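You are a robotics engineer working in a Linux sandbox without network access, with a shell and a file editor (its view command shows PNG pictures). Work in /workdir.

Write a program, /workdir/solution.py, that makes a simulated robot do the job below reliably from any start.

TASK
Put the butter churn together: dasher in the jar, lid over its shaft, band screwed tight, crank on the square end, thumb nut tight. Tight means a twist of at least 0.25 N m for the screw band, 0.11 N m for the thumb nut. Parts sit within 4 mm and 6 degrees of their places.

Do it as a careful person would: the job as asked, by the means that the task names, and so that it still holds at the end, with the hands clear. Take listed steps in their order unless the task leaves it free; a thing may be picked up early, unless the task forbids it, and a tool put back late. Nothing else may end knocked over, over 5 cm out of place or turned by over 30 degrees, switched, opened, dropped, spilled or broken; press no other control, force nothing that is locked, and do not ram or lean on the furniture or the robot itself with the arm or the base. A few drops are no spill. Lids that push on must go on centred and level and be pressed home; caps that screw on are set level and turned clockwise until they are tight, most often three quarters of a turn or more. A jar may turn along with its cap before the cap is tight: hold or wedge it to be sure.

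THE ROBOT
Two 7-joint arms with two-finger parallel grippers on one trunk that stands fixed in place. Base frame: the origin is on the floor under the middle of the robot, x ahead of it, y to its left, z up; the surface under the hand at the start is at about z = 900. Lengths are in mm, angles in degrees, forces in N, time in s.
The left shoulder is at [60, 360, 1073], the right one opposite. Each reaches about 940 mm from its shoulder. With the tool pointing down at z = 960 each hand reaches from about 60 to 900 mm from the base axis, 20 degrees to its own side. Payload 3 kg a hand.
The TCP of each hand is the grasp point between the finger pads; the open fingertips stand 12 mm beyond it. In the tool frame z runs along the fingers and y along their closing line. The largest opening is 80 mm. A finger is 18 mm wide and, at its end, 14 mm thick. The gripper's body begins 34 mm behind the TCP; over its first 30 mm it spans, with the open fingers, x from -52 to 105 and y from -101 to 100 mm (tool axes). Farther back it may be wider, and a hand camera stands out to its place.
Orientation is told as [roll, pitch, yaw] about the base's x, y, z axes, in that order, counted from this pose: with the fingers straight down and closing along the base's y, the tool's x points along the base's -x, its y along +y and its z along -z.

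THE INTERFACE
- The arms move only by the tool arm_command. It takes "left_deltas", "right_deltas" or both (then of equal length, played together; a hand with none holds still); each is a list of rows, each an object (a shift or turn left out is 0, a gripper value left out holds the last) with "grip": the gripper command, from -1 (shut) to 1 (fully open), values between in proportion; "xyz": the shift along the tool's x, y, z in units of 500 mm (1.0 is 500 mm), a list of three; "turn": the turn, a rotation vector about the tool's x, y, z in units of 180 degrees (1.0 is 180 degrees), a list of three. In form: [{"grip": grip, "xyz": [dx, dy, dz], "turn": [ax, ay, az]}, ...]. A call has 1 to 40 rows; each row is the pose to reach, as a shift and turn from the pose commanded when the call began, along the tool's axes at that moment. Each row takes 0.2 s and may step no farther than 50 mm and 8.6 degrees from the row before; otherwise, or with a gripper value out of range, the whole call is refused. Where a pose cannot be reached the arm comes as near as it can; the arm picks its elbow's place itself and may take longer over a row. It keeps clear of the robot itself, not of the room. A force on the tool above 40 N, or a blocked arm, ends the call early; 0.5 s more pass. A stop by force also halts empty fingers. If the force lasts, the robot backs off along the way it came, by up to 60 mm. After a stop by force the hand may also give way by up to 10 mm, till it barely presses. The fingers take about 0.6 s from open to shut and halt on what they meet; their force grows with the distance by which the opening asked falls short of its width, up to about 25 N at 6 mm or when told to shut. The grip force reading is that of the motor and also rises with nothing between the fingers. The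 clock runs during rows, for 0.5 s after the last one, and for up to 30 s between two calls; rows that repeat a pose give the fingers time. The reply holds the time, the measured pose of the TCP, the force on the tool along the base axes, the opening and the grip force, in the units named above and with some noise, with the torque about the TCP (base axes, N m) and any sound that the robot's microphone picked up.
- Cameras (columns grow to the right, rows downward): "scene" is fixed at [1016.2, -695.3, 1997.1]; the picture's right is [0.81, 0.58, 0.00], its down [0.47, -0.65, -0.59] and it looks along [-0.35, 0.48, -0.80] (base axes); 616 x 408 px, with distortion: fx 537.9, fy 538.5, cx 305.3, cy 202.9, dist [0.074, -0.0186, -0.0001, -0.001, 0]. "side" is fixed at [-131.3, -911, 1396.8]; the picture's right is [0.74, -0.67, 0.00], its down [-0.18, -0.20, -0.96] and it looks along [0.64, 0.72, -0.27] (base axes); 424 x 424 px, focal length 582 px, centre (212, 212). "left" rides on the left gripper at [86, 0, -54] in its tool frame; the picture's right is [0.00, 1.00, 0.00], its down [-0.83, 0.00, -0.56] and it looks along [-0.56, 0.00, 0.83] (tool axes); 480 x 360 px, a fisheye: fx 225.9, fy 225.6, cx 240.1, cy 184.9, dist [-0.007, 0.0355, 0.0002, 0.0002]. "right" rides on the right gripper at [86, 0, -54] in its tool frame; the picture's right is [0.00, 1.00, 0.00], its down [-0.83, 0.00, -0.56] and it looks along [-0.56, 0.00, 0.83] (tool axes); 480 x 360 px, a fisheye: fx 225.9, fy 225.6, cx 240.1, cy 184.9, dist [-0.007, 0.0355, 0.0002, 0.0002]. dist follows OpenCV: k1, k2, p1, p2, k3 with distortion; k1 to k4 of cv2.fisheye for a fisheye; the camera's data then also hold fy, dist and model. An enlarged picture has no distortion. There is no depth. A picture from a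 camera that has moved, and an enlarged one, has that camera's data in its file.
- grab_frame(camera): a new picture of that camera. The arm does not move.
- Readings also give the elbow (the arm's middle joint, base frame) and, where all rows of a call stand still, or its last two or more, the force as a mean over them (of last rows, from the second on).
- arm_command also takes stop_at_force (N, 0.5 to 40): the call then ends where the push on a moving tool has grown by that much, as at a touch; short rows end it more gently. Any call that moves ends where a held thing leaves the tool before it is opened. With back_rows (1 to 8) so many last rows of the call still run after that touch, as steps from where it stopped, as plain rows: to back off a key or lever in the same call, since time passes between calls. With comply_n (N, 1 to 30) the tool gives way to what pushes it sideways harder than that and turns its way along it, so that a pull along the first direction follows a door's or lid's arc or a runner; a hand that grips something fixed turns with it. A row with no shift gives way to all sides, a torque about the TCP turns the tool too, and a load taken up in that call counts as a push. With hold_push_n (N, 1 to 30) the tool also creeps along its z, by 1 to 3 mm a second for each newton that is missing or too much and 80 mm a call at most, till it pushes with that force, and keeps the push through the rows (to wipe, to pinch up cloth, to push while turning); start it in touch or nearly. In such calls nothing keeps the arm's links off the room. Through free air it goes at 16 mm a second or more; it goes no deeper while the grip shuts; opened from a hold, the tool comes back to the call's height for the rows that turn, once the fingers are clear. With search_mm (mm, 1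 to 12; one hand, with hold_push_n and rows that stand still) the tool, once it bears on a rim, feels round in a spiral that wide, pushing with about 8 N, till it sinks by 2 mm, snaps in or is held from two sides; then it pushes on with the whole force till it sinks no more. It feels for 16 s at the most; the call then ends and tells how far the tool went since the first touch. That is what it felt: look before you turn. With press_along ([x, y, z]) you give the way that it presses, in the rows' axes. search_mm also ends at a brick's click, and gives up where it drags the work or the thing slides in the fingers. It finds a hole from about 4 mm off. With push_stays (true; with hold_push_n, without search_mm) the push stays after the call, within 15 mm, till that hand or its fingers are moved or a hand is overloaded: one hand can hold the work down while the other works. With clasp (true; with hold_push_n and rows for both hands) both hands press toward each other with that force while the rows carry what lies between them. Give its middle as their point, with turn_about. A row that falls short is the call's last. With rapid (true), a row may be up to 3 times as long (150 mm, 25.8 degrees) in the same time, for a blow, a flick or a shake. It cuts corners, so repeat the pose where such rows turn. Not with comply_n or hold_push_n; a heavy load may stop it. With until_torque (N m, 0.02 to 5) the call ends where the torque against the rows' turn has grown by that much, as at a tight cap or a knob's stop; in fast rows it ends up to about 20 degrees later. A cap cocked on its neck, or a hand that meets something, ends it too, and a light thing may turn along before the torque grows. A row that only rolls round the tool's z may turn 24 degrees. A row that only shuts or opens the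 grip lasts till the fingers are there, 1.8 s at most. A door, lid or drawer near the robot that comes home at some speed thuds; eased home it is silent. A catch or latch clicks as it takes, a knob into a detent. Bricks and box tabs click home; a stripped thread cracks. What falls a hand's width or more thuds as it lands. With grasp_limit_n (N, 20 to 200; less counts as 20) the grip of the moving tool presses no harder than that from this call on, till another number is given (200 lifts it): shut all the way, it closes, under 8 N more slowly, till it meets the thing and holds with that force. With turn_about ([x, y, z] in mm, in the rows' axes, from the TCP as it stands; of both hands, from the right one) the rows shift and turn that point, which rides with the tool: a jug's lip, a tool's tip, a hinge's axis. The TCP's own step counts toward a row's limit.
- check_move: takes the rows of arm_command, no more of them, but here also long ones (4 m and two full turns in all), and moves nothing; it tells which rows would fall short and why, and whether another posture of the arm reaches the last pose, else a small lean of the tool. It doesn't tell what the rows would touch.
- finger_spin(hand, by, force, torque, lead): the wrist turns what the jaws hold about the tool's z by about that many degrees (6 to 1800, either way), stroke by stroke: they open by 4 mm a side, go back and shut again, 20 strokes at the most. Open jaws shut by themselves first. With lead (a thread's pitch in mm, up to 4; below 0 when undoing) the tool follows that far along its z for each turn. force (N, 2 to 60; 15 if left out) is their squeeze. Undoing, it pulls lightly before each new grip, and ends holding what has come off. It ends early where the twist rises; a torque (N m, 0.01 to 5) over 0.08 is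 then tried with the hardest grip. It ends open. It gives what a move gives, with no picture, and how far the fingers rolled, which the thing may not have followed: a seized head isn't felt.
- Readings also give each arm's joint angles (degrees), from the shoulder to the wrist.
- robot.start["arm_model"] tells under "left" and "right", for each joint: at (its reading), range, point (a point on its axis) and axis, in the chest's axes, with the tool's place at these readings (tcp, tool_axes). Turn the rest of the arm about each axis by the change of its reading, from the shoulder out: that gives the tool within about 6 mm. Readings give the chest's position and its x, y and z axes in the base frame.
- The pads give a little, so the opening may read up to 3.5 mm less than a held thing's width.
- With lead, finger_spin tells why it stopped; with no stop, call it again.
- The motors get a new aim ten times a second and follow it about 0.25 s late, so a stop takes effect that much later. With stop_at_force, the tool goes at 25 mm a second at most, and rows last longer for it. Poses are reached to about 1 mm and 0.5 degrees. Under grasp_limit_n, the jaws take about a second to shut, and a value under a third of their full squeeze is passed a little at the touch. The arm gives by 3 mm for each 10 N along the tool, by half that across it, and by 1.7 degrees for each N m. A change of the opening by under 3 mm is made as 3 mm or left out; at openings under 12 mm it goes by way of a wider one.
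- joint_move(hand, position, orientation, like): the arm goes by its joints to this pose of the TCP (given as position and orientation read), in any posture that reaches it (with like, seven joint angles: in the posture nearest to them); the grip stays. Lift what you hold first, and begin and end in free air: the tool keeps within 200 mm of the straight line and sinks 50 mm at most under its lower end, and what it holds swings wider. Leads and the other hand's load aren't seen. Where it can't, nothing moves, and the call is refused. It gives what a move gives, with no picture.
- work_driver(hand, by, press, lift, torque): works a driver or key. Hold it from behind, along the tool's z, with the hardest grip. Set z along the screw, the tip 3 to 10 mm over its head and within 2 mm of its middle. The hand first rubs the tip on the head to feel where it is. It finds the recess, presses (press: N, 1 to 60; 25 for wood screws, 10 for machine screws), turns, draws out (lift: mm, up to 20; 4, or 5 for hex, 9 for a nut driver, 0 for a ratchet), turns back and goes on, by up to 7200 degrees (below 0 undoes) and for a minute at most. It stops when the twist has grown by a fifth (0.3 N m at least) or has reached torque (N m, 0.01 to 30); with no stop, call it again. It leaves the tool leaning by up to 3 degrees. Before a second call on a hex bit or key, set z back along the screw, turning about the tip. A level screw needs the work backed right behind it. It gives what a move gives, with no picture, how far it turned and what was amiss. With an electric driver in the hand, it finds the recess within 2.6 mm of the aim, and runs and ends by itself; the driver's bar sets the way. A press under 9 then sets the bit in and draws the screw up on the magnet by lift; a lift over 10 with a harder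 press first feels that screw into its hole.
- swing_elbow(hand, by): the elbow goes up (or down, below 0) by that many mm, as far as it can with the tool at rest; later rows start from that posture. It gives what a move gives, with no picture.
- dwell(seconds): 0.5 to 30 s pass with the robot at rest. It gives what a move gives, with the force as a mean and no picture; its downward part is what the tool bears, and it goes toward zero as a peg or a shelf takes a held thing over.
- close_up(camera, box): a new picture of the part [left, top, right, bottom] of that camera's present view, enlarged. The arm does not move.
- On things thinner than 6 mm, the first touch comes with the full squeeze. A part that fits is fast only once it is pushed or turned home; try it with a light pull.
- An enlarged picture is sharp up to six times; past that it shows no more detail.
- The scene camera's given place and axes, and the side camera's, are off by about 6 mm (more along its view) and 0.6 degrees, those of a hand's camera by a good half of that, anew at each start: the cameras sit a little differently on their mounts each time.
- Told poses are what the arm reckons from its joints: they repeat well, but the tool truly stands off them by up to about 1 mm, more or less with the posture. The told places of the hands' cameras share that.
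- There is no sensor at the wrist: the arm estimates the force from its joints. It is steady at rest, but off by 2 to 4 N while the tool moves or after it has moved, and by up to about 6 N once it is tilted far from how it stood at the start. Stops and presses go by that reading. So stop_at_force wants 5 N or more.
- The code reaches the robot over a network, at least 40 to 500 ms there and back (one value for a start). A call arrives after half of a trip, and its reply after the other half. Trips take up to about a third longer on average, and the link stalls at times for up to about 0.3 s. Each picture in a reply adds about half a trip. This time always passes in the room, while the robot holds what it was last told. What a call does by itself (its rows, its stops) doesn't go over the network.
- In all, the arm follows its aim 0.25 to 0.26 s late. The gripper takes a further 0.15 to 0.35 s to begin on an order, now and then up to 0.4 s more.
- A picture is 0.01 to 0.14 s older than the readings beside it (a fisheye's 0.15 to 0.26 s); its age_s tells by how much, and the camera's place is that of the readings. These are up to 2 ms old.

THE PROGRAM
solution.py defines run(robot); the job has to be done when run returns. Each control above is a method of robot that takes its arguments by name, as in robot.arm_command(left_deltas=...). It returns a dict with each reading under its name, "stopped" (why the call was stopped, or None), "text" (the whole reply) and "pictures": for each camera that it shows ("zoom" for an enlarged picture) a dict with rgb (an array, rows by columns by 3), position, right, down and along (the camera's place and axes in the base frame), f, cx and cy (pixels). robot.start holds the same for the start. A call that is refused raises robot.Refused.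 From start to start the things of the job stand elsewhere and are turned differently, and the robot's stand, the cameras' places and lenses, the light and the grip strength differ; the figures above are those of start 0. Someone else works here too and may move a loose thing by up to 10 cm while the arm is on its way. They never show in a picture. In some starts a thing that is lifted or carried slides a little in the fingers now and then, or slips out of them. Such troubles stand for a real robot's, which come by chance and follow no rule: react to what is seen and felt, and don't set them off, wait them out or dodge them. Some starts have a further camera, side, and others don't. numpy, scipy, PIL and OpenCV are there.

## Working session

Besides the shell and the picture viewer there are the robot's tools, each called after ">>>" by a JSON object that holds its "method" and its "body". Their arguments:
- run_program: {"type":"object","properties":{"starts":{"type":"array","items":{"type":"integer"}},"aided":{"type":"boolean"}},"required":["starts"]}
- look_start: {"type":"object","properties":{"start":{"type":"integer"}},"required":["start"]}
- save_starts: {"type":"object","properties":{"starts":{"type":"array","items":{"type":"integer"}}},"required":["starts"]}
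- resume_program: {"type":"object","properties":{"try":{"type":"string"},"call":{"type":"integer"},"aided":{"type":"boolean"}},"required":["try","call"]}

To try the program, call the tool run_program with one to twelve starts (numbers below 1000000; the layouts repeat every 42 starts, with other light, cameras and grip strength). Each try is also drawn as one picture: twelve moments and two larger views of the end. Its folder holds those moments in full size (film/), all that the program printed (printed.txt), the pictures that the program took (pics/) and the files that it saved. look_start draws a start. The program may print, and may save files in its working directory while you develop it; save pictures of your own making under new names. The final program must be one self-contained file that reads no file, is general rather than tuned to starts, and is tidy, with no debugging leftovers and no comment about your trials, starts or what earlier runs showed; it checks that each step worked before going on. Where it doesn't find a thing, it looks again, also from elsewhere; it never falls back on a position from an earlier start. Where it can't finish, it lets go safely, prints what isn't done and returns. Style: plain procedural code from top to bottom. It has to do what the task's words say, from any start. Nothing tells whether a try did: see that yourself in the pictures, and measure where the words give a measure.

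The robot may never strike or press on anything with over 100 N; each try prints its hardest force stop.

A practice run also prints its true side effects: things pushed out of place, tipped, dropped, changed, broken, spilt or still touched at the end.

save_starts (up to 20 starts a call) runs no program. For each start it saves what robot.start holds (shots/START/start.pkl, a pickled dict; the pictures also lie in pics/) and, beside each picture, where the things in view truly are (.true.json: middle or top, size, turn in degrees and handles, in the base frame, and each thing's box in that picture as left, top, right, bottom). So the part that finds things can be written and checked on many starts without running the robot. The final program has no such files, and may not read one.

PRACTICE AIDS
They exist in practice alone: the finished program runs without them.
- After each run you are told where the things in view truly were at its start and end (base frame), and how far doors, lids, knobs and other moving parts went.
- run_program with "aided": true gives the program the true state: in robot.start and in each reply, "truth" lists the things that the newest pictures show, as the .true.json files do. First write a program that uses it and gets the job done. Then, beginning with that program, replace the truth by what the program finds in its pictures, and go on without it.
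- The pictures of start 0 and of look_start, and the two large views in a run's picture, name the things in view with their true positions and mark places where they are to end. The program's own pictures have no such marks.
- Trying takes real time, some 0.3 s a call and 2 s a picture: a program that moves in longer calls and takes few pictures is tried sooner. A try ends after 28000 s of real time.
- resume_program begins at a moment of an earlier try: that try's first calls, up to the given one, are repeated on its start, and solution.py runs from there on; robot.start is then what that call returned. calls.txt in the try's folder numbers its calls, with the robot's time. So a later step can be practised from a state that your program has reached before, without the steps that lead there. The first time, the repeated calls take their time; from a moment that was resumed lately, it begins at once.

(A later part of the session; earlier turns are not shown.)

>>> {"method": "run_program", "body": {"starts": [212,213,214,215,216,217,218,219,220,221,222,223]}}

```text
start 212: the program ran to its end; ended at 1016 s after 495 calls; force stops 0; side effects: none; picture: runs/061_start212/film.png
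truly, at the start (base frame, mm): churn jar middle [755.0, 26.0, 975.0], turned -86.0 degrees; wooden dasher middle [769.0, 181.0, 999.0], turned 115.0 degrees; churn lid middle [773.0, 282.0, 916.0], turned 91.0 degrees; crank middle [701.0, -130.0, 921.0], turned 80.0 degrees; screw band middle [796.0, -121.0, 908.0], turned -30.0 degrees; thumb nut middle [907.0, -127.0, 907.0], turned 124.0 degrees
truly, at the end (base frame, mm): churn jar middle [727.0, 87.0, 975.0], turned 158.0 degrees; wooden dasher middle [728.0, 86.0, 1006.0], turned -101.0 degrees; churn lid middle [728.0, 87.0, 1061.0], turned -22.0 degrees; crank middle [723.0, 60.0, 1101.0], turned -103.0 degrees; screw band middle [727.0, 87.0, 1046.0], turned 121.0 degrees; thumb nut middle [728.0, 86.0, 1101.0], turned -103.0 degrees
truly, parts that move: top drawer slides from 0 (shut) to 465 (open) mm: 0 at the start, 0 to 0 on the way, 0 at the end; second drawer slides from 0 (shut) to 465 (open) mm: 0 at the start, 0 to 0 on the way, 0 at the end
The churn is put together; the band and the nut are tight.

start 213: the program ran to its end; ended at 1006 s after 411 calls; force stops 0; side effects: none; picture: runs/061_start213/film.png
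truly, at the start (base frame, mm): churn jar middle [508.0, 197.0, 975.0], turned -30.0 degrees; wooden dasher middle [586.0, 72.0, 999.0], turned -49.0 degrees; churn lid middle [667.0, -127.0, 916.0], turned 69.0 degrees; crank middle [590.0, -37.0, 921.0], turned 38.0 degrees; screw band middle [541.0, -216.0, 908.0], turned -53.0 degrees; thumb nut middle [667.0, -13.0, 907.0], turned 59.0 degrees; measuring cup middle [820.0, 140.0, 926.0], turned -15.0 degrees; sponge middle [800.0, 310.0, 916.0]
truly, at the end (base frame, mm): churn jar middle [509.0, 215.0, 975.0], turned -66.0 degrees; wooden dasher middle [510.0, 215.0, 1006.0], turned 161.0 degrees; churn lid middle [509.0, 215.0, 1061.0], turned 31.0 degrees; crank middle [500.0, 190.0, 1101.0], turned -112.0 degrees; screw band middle [509.0, 215.0, 1046.0], turned -119.0 degrees; thumb nut middle [510.0, 215.0, 1101.0], turned 161.0 degrees
truly, parts that move: top drawer slides from 0 (shut) to 465 (open) mm: 0 at the start, 0 to 0 on the way, 0 at the end; second drawer slides from 0 (shut) to 465 (open) mm: 0 at the start, 0 to 0 on the way, 0 at the end
The churn is put together; the band and the nut are tight.

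start 214: the program ran to its end; ended at 972 s after 450 calls; force stops 0; side effects: none; picture: runs/061_start214/film.png
truly, at the start (base frame, mm): churn jar middle [733.0, -99.0, 975.0], turned 131.0 degrees; wooden dasher middle [651.0, 134.0, 999.0], turned -163.0 degrees; churn lid middle [652.0, 39.0, 916.0], turned -64.0 degrees; crank middle [793.0, 66.0, 921.0], turned 71.0 degrees; screw band middle [611.0, -108.0, 908.0], turned 90.0 degrees; thumb nut middle [658.0, -260.0, 907.0], turned 61.0 degrees; mesh strainer middle [870.0, -391.0, 1018.0], turned -38.0 degrees; mixing bowl middle [911.0, -424.0, 974.0], turned -90.0 degrees
truly, at the end (base frame, mm): churn jar middle [738.0, -97.0, 975.0], turned -101.0 degrees; wooden dasher middle [738.0, -97.0, 1006.0], turned -11.0 degrees; churn lid middle [739.0, -97.0, 1061.0], turned 66.0 degrees; crank middle [745.0, -70.0, 1101.0], turned 76.0 degrees; screw band middle [738.0, -97.0, 1046.0], turned 113.0 degrees; thumb nut middle [739.0, -96.0, 1101.0], turned -56.0 degrees
truly, parts that move: top drawer slides from 0 (shut) to 465 (open) mm: 0 at the start, 0 to 0 on the way, 0 at the end; second drawer slides from 0 (shut) to 465 (open) mm: 0 at the start, 0 to 0 on the way, 0 at the end
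The churn is put together; the band and the nut are tight.

start 215: the program ran to its end; ended at 1104 s after 490 calls; force stops 0; side effects: none; picture: runs/061_start215/film.png
truly, at the start (base frame, mm): churn jar middle [762.0, -71.0, 975.0], turned 131.0 degrees; wooden dasher middle [686.0, 194.0, 999.0], turned 30.0 degrees; churn lid middle [725.0, 82.0, 916.0], turned 102.0 degrees; crank middle [788.0, -281.0, 921.0], turned -90.0 degrees; screw band middle [697.0, -225.0, 908.0], turned 164.0 degrees; thumb nut middle [709.0, -351.0, 907.0], turned 32.0 degrees
truly, at the end (base frame, mm): churn jar middle [764.0, -86.0, 975.0], turned -33.0 degrees; wooden dasher middle [765.0, -85.0, 1006.0], turned -11.0 degrees; churn lid middle [765.0, -85.0, 1061.0], turned -60.0 degrees; crank middle [771.0, -59.0, 1101.0], turned 76.0 degrees; screw band middle [764.0, -86.0, 1046.0], turned -95.0 degrees; thumb nut middle [765.0, -85.0, 1101.0], turned 31.0 degrees
truly, parts that move: top drawer slides from 0 (shut) to 465 (open) mm: 0 at the start, 0 to 0 on the way, 0 at the end; second drawer slides from 0 (shut) to 465 (open) mm: 0 at the start, 0 to 0 on the way, 0 at the end; slow cooker dial turns from 0 (shut) to 180 (open) degrees: 0 at the start, 0 to 0 on the way, 0 at the end; left pantry cupboard door turns from 0 (shut) to 108 (open) degrees: 0 at the start, 0 to 0 on the way, 0 at the end
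Setback: the nut is not where it was.
The churn is put together; the band and the nut are tight.

start 216: the program ran to its end; ended at 1076 s after 457 calls; force stops 0; side effects: none; picture: runs/061_start216/film.png
truly, at the start (base frame, mm): churn jar middle [669.0, -41.0, 975.0], turned -1.0 degrees; wooden dasher middle [644.0, 192.0, 999.0], turned -140.0 degrees; churn lid middle [577.0, 89.0, 916.0], turned 116.0 degrees; crank middle [565.0, -7.0, 921.0], turned -73.0 degrees; screw band middle [617.0, -189.0, 908.0], turned 7.0 degrees; thumb nut middle [578.0, -115.0, 907.0], turned -103.0 degrees; mesh strainer middle [820.0, -341.0, 1018.0], turned -38.0 degrees; sponge middle [850.0, 310.0, 916.0]; measuring cup middle [870.0, 140.0, 926.0], turned -15.0 degrees; mixing bowl middle [861.0, -374.0, 974.0], turned -90.0 degrees
truly, at the end (base frame, mm): churn jar middle [671.0, -43.0, 975.0], turned -157.0 degrees; wooden dasher middle [671.0, -43.0, 1006.0], turned -163.0 degrees; churn lid middle [671.0, -43.0, 1061.0], turned 7.0 degrees; crank middle [663.0, -17.0, 1101.0], turned 106.0 degrees; screw band middle [671.0, -43.0, 1046.0], turned 141.0 degrees; thumb nut middle [671.0, -43.0, 1101.0], turned -68.0 degrees
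truly, parts that move: top drawer slides from 0 (shut) to 465 (open) mm: 0 at the start, 0 to 0 on the way, 0 at the end; second drawer slides from 0 (shut) to 465 (open) mm: 0 at the start, 0 to 0 on the way, 0 at the end
The churn is put together; the band and the nut are tight.

start 217: the program ran to its end; ended at 882 s after 409 calls; force stops 0; side effects: none; picture: runs/061_start217/film.png
truly, at the start (base frame, mm): churn jar middle [611.0, 155.0, 975.0], turned 11.0 degrees; wooden dasher middle [587.0, 48.0, 999.0], turned -39.0 degrees; churn lid middle [604.0, 294.0, 916.0], turned 31.0 degrees; crank middle [546.0, -66.0, 921.0], turned -145.0 degrees; screw band middle [561.0, -187.0, 908.0], turned -125.0 degrees; thumb nut middle [682.0, 45.0, 907.0], turned 30.0 degrees; measuring cup middle [820.0, 240.0, 926.0], turned -15.0 degrees; mesh strainer middle [770.0, -241.0, 1018.0], turned -38.0 degrees; sponge middle [800.0, 410.0, 916.0]; mixing bowl middle [811.0, -274.0, 974.0], turned -90.0 degrees; spoon middle [810.0, 120.0, 909.0], turned 10.0 degrees
truly, at the end (base frame, mm): churn jar middle [612.0, 170.0, 975.0], turned -24.0 degrees; wooden dasher middle [612.0, 169.0, 1006.0], turned -22.0 degrees; churn lid middle [612.0, 170.0, 1061.0], turned -5.0 degrees; crank middle [602.0, 144.0, 1101.0], turned -113.0 degrees; screw band middle [612.0, 170.0, 1046.0], turned 105.0 degrees; thumb nut middle [612.0, 169.0, 1101.0], turned -158.0 degrees
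truly, parts that move: slow cooker dial turns from 0 (shut) to 180 (open) degrees: 0 at the start, 0 to 0 on the way, 0 at the end; top drawer slides from 0 (shut) to 465 (open) mm: 0 at the start, 0 to 0 on the way, 0 at the end
The churn is put together; the band and the nut are tight.

start 218: the program ran to its end; ended at 2017 s after 959 calls; force stops 0; side effects: none; picture: runs/061_start218/film.png
truly, at the start (base frame, mm): churn jar middle [649.0, 1.0, 975.0], turned 151.0 degrees; wooden dasher middle [721.0, 129.0, 999.0], turned -111.0 degrees; churn lid middle [591.0, 168.0, 916.0], turned -93.0 degrees; crank middle [738.0, -310.0, 921.0], turned -41.0 degrees; screw band middle [735.0, -184.0, 908.0], turned 174.0 degrees; thumb nut middle [746.0, -63.0, 907.0], turned 12.0 degrees; sponge middle [900.0, 310.0, 916.0]; mesh strainer middle [870.0, -341.0, 1018.0], turned -38.0 degrees; measuring cup middle [920.0, 140.0, 926.0], turned -15.0 degrees
truly, at the end (base frame, mm): churn jar middle [702.0, 28.0, 975.0], turned 4.0 degrees; wooden dasher middle [703.0, 28.0, 1006.0], turned -19.0 degrees; churn lid middle [703.0, 28.0, 1061.0], turned 137.0 degrees; crank middle [693.0, 3.0, 1101.0], turned -112.0 degrees; screw band middle [702.0, 28.0, 1046.0], turned -67.0 degrees; thumb nut middle [703.0, 28.0, 1101.0], turned 113.0 degrees
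truly, parts that move: top drawer slides from 0 (shut) to 465 (open) mm: 0 at the start, 0 to 0 on the way, 0 at the end; second drawer slides from 0 (shut) to 465 (open) mm: 0 at the start, 0 to 0 on the way, 0 at the end; third drawer slides from 0 (shut) to 465 (open) mm: 0 at the start, 0 to 0 on the way, 0 at the end
Setback: the lid is not where it was.
Setback: the right hand did not get there (stopped in row 4 (right hand): the held thing left the tool; the commanded pose is now the measured one).
Setback: the left hand did not get there (stopped in row 4 (left hand): the held thing left the tool; the commanded pose is now the measured one).
Setback: the left hand did not get there (stopped in row 4 (left hand): the held thing left the tool; the commanded pose is now the measured one).
Setback: the left hand did not get there (stopped in row 4 (left hand): the held thing left the tool; the commanded pose is now the measured one).
Setback: the left hand did not get there (out of reach).
The churn is put together; the band and the nut are tight.

start 219: the program ran to its end; ended at 929 s after 412 calls; force stops 0; side effects: none; picture: runs/061_start219/film.png
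truly, at the start (base frame, mm): churn jar middle [555.0, 68.0, 975.0], turned 49.0 degrees; wooden dasher middle [644.0, 200.0, 999.0], turned 55.0 degrees; churn lid middle [545.0, 256.0, 916.0], turned -159.0 degrees; crank middle [675.0, 84.0, 921.0], turned 71.0 degrees; screw band middle [597.0, -171.0, 908.0], turned -41.0 degrees; thumb nut middle [578.0, -47.0, 907.0], turned 15.0 degrees; mesh strainer middle [770.0, -241.0, 1018.0], turned -38.0 degrees; mixing bowl middle [811.0, -274.0, 974.0], turned -90.0 degrees; measuring cup middle [820.0, 240.0, 926.0], turned -15.0 degrees
truly, at the end (base frame, mm): churn jar middle [558.0, 78.0, 975.0], turned -47.0 degrees; wooden dasher middle [558.0, 77.0, 1006.0], turned 71.0 degrees; churn lid middle [559.0, 77.0, 1061.0], turned 100.0 degrees; crank middle [549.0, 52.0, 1101.0], turned -112.0 degrees; screw band middle [558.0, 78.0, 1046.0], turned 123.0 degrees; thumb nut middle [558.0, 77.0, 1101.0], turned -22.0 degrees
truly, parts that move: slow cooker dial turns from 0 (shut) to 180 (open) degrees: 0 at the start, 0 to 0 on the way, 0 at the end; top drawer slides from 0 (shut) to 465 (open) mm: 0 at the start, 0 to 0 on the way, 0 at the end
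The churn is put together; the band and the nut are tight.

start 220: the program ran to its end; ended at 895 s after 429 calls; force stops 0; side effects: none; picture: runs/061_start220/film.png
truly, at the start (base frame, mm): churn jar middle [590.0, 56.0, 975.0], turned -163.0 degrees; wooden dasher middle [693.0, 120.0, 999.0], turned -172.0 degrees; churn lid middle [649.0, 251.0, 916.0], turned 146.0 degrees; crank middle [584.0, -269.0, 921.0], turned 72.0 degrees; screw band middle [614.0, -151.0, 908.0], turned 81.0 degrees; thumb nut middle [678.0, -32.0, 907.0], turned 25.0 degrees; mesh strainer middle [820.0, -291.0, 1018.0], turned -38.0 degrees; mixing bowl middle [861.0, -324.0, 974.0], turned -90.0 degrees; salt shaker middle [816.0, -444.0, 935.0], turned -90.0 degrees; measuring cup middle [870.0, 190.0, 926.0], turned -15.0 degrees; speckled bowl middle [1077.0, -133.0, 1127.0], turned -90.0 degrees; sponge middle [850.0, 360.0, 916.0]
truly, at the end (base frame, mm): churn jar middle [592.0, 69.0, 975.0], turned 29.0 degrees; wooden dasher middle [591.0, 69.0, 1006.0], turned -110.0 degrees; churn lid middle [591.0, 69.0, 1061.0], turned -30.0 degrees; crank middle [581.0, 44.0, 1101.0], turned -112.0 degrees; screw band middle [592.0, 69.0, 1046.0], turned 170.0 degrees; thumb nut middle [591.0, 69.0, 1101.0], turned 112.0 degrees
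The churn is put together; the band and the nut are tight.

start 221: the program ran to its end; ended at 1286 s after 631 calls; force stops 0; side effects: none; picture: runs/061_start221/film.png
truly, at the start (base frame, mm): churn jar middle [661.0, -7.0, 975.0], turned 96.0 degrees; wooden dasher middle [647.0, 239.0, 999.0], turned 8.0 degrees; churn lid middle [573.0, 106.0, 916.0], turned 31.0 degrees; crank middle [673.0, -115.0, 921.0], turned -147.0 degrees; screw band middle [659.0, -301.0, 908.0], turned -157.0 degrees; thumb nut middle [649.0, 103.0, 907.0], turned 140.0 degrees; mesh strainer middle [820.0, -291.0, 1018.0], turned -38.0 degrees
truly, at the end (base frame, mm): churn jar middle [674.0, -16.0, 975.0], turned -49.0 degrees; wooden dasher middle [674.0, -15.0, 1006.0], turned 22.0 degrees; churn lid middle [674.0, -15.0, 1061.0], turned -129.0 degrees; crank middle [664.0, 10.0, 1101.0], turned 110.0 degrees; screw band middle [674.0, -16.0, 1046.0], turned -24.0 degrees; thumb nut middle [674.0, -15.0, 1101.0], turned 154.0 degrees
truly, parts that move: top drawer slides from 0 (shut) to 465 (open) mm: 0 at the start, 0 to 0 on the way, 0 at the end; slow cooker dial turns from 0 (shut) to 180 (open) degrees: 0 at the start, 0 to 0 on the way, 0 at the end
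Setback: the left hand did not get there (stopped in row 4 (left hand): the held thing left the tool; the commanded pose is now the measured one).
Setback: the right hand did not get there (stopped in row 4 (right hand): the held thing left the tool; the commanded pose is now the measured one).
Setback: the nut is not where it was.
The churn is put together; the band and the nut are tight.

start 222: the program ran to its end; ended at 1040 s after 504 calls; force stops 0; side effects: none; picture: runs/061_start222/film.png
truly, at the start (base frame, mm): churn jar middle [761.0, 63.0, 975.0], turned -3.0 degrees; wooden dasher middle [827.0, 176.0, 999.0], turned -155.0 degrees; churn lid middle [742.0, 276.0, 916.0], turned 126.0 degrees; crank middle [757.0, -97.0, 921.0], turned 14.0 degrees; screw band middle [652.0, -133.0, 908.0], turned 176.0 degrees; thumb nut middle [725.0, -168.0, 907.0], turned -49.0 degrees
truly, at the end (base frame, mm): churn jar middle [757.0, 73.0, 975.0], turned -84.0 degrees; wooden dasher middle [757.0, 73.0, 1006.0], turned 10.0 degrees; churn lid middle [757.0, 73.0, 1061.0], turned 35.0 degrees; crank middle [760.0, 46.0, 1101.0], turned -84.0 degrees; screw band middle [757.0, 73.0, 1046.0], turned 6.0 degrees; thumb nut middle [757.0, 73.0, 1101.0], turned 53.0 degrees
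truly, parts that move: top drawer slides from 0 (shut) to 465 (open) mm: 0 at the start, 0 to 0 on the way, 0 at the end; second drawer slides from 0 (shut) to 465 (open) mm: 0 at the start, 0 to 0 on the way, 0 at the end
The churn is put together; the band and the nut are tight.

start 223: the program ran to its end; ended at 938 s after 441 calls; force stops 0; side effects: none; picture: runs/061_start223/film.png
truly, at the start (base frame, mm): churn jar middle [672.0, 7.0, 975.0], turned 135.0 degrees; wooden dasher middle [731.0, 138.0, 999.0], turned 72.0 degrees; churn lid middle [613.0, 131.0, 916.0], turned -114.0 degrees; crank middle [700.0, -175.0, 921.0], turned -167.0 degrees; screw band middle [605.0, -120.0, 908.0], turned -6.0 degrees; thumb nut middle [597.0, -304.0, 907.0], turned -74.0 degrees; mesh strainer middle [820.0, -341.0, 1018.0], turned -38.0 degrees; measuring cup middle [870.0, 140.0, 926.0], turned -15.0 degrees
truly, at the end (base frame, mm): churn jar middle [676.0, 3.0, 975.0], turned -25.0 degrees; wooden dasher middle [677.0, 5.0, 1006.0], turned -20.0 degrees; churn lid middle [676.0, 4.0, 1061.0], turned 51.0 degrees; crank middle [666.0, -20.0, 1101.0], turned -114.0 degrees; screw band middle [676.0, 3.0, 1046.0], turned 95.0 degrees; thumb nut middle [677.0, 5.0, 1101.0], turned 156.0 degrees
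truly, parts that move: top drawer slides from 0 (shut) to 465 (open) mm: 0 at the start, 0 to 0 on the way, 0 at the end; second drawer slides from 0 (shut) to 465 (open) mm: 0 at the start, 0 to 0 on the way, 0 at the end; left pantry cupboard door turns from 0 (shut) to 108 (open) degrees: 0 at the start, 0 to 0 on the way, 0 at the end
The churn is put together; the band and the nut are tight.
```

```bash
cd /workdir; cmp solution.py /tmp/final_061.py && cmp solution.py runs/061_start223/solution.py && echo same; grep -n "open(\|pickle\|import \|print(\|truth" solution.py; ls runs/061_start218/film; python3 - <<'E'
import cv2,numpy as np,glob
ims=[]
for s in range(212,224):
    f=sorted(glob.glob(f'/workdir/runs/061_start{s}/film/*'))[-1]; im=cv2.imread(f); im=cv2.resize(im,(520,int(520*im.shape[0]/im.shape[1]))); cv2.putText(im,str(s),(5,40),0,.8,(0,255,255),2); ims.append(im)
h=min(i.shape[0] for i in ims); ims=[i[:h] for i in ims]
cv2.imwrite('/workdir/v/ends.png',np.vstack([np.hstack(ims[i:i+3]) for i in range(0,12,3)]))
E
```

```text
same
11:import cv2
12:import numpy as np
13:from scipy import ndimage
14:from scipy.spatial import cKDTree
15:from scipy.spatial.transform import Rotation
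1742:        print('Setback: %s.' % why)
1778:        print('Not done: the %s is not %s.' % (name, kind))
1780:        print('The churn is put together; the band and the nut are tight.')
00_0s.png
01_65s.png
02_131s.png
03_188s.png
04_311s.png
05_483s.png
06_680s.png
07_1042s.png
08_1223s.png
09_1436s.png
10_1767s.png
11_2017s.png
```

View /workdir/v/ends.png

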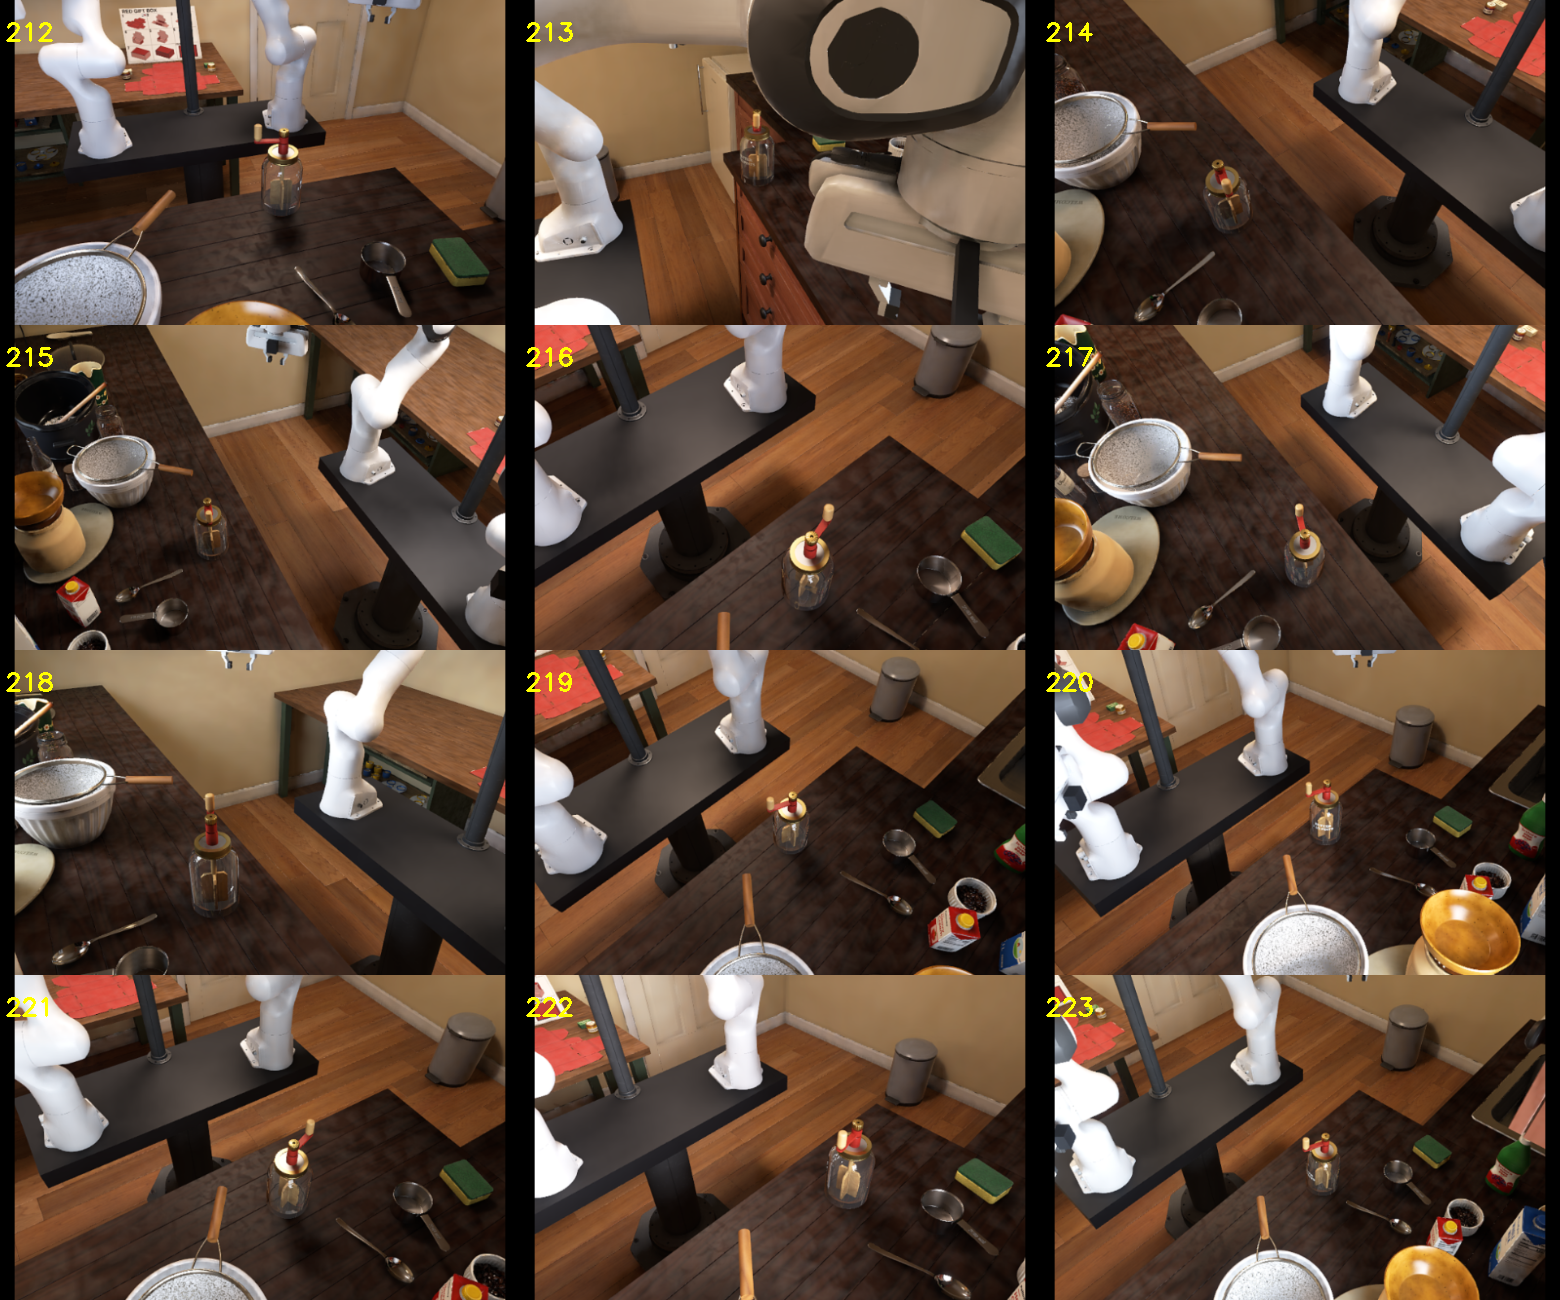

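View /workdir/runs/061_start218/film.png

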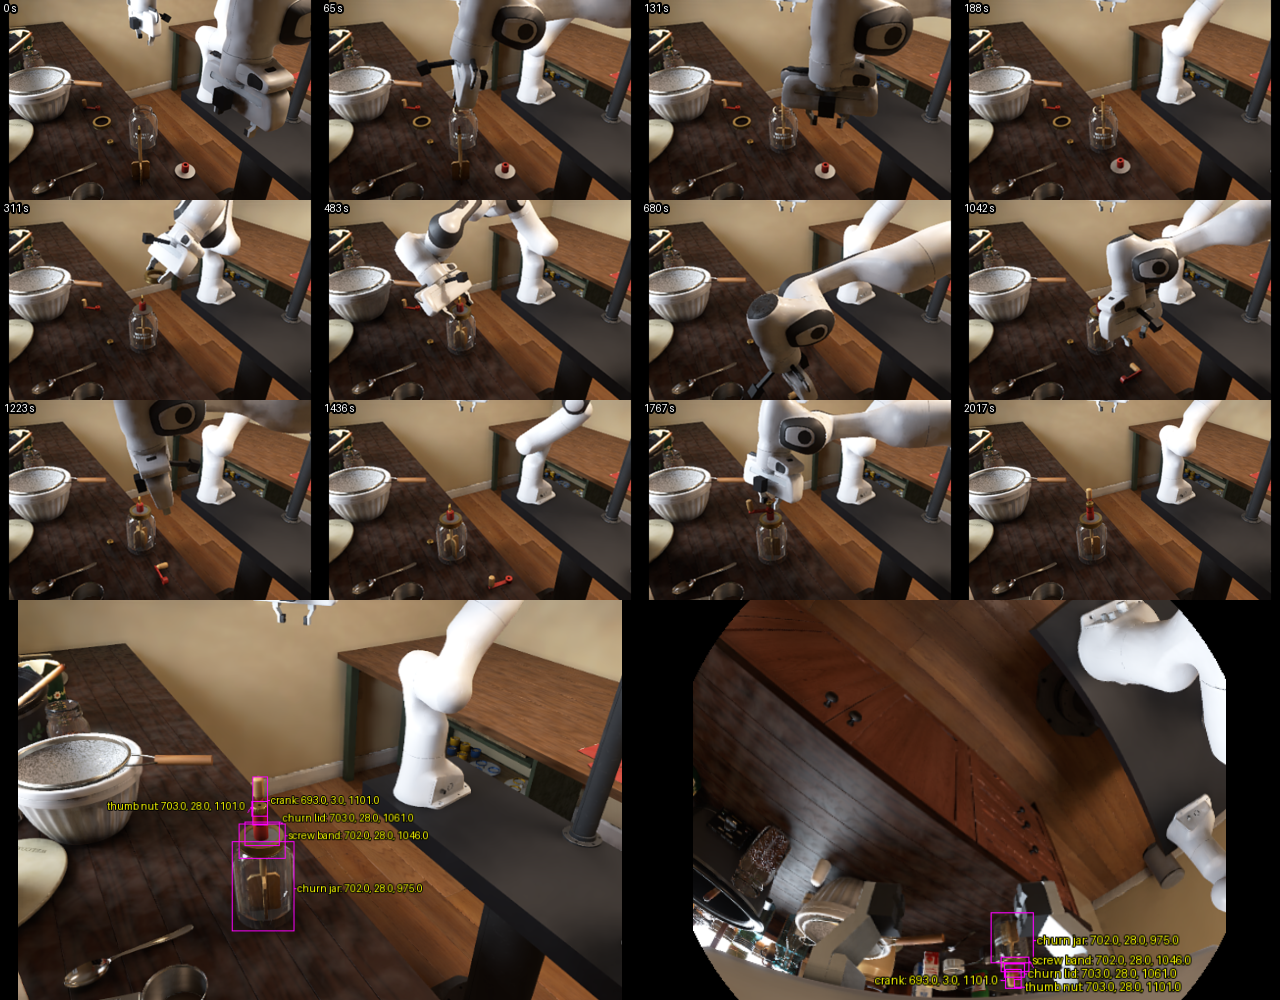

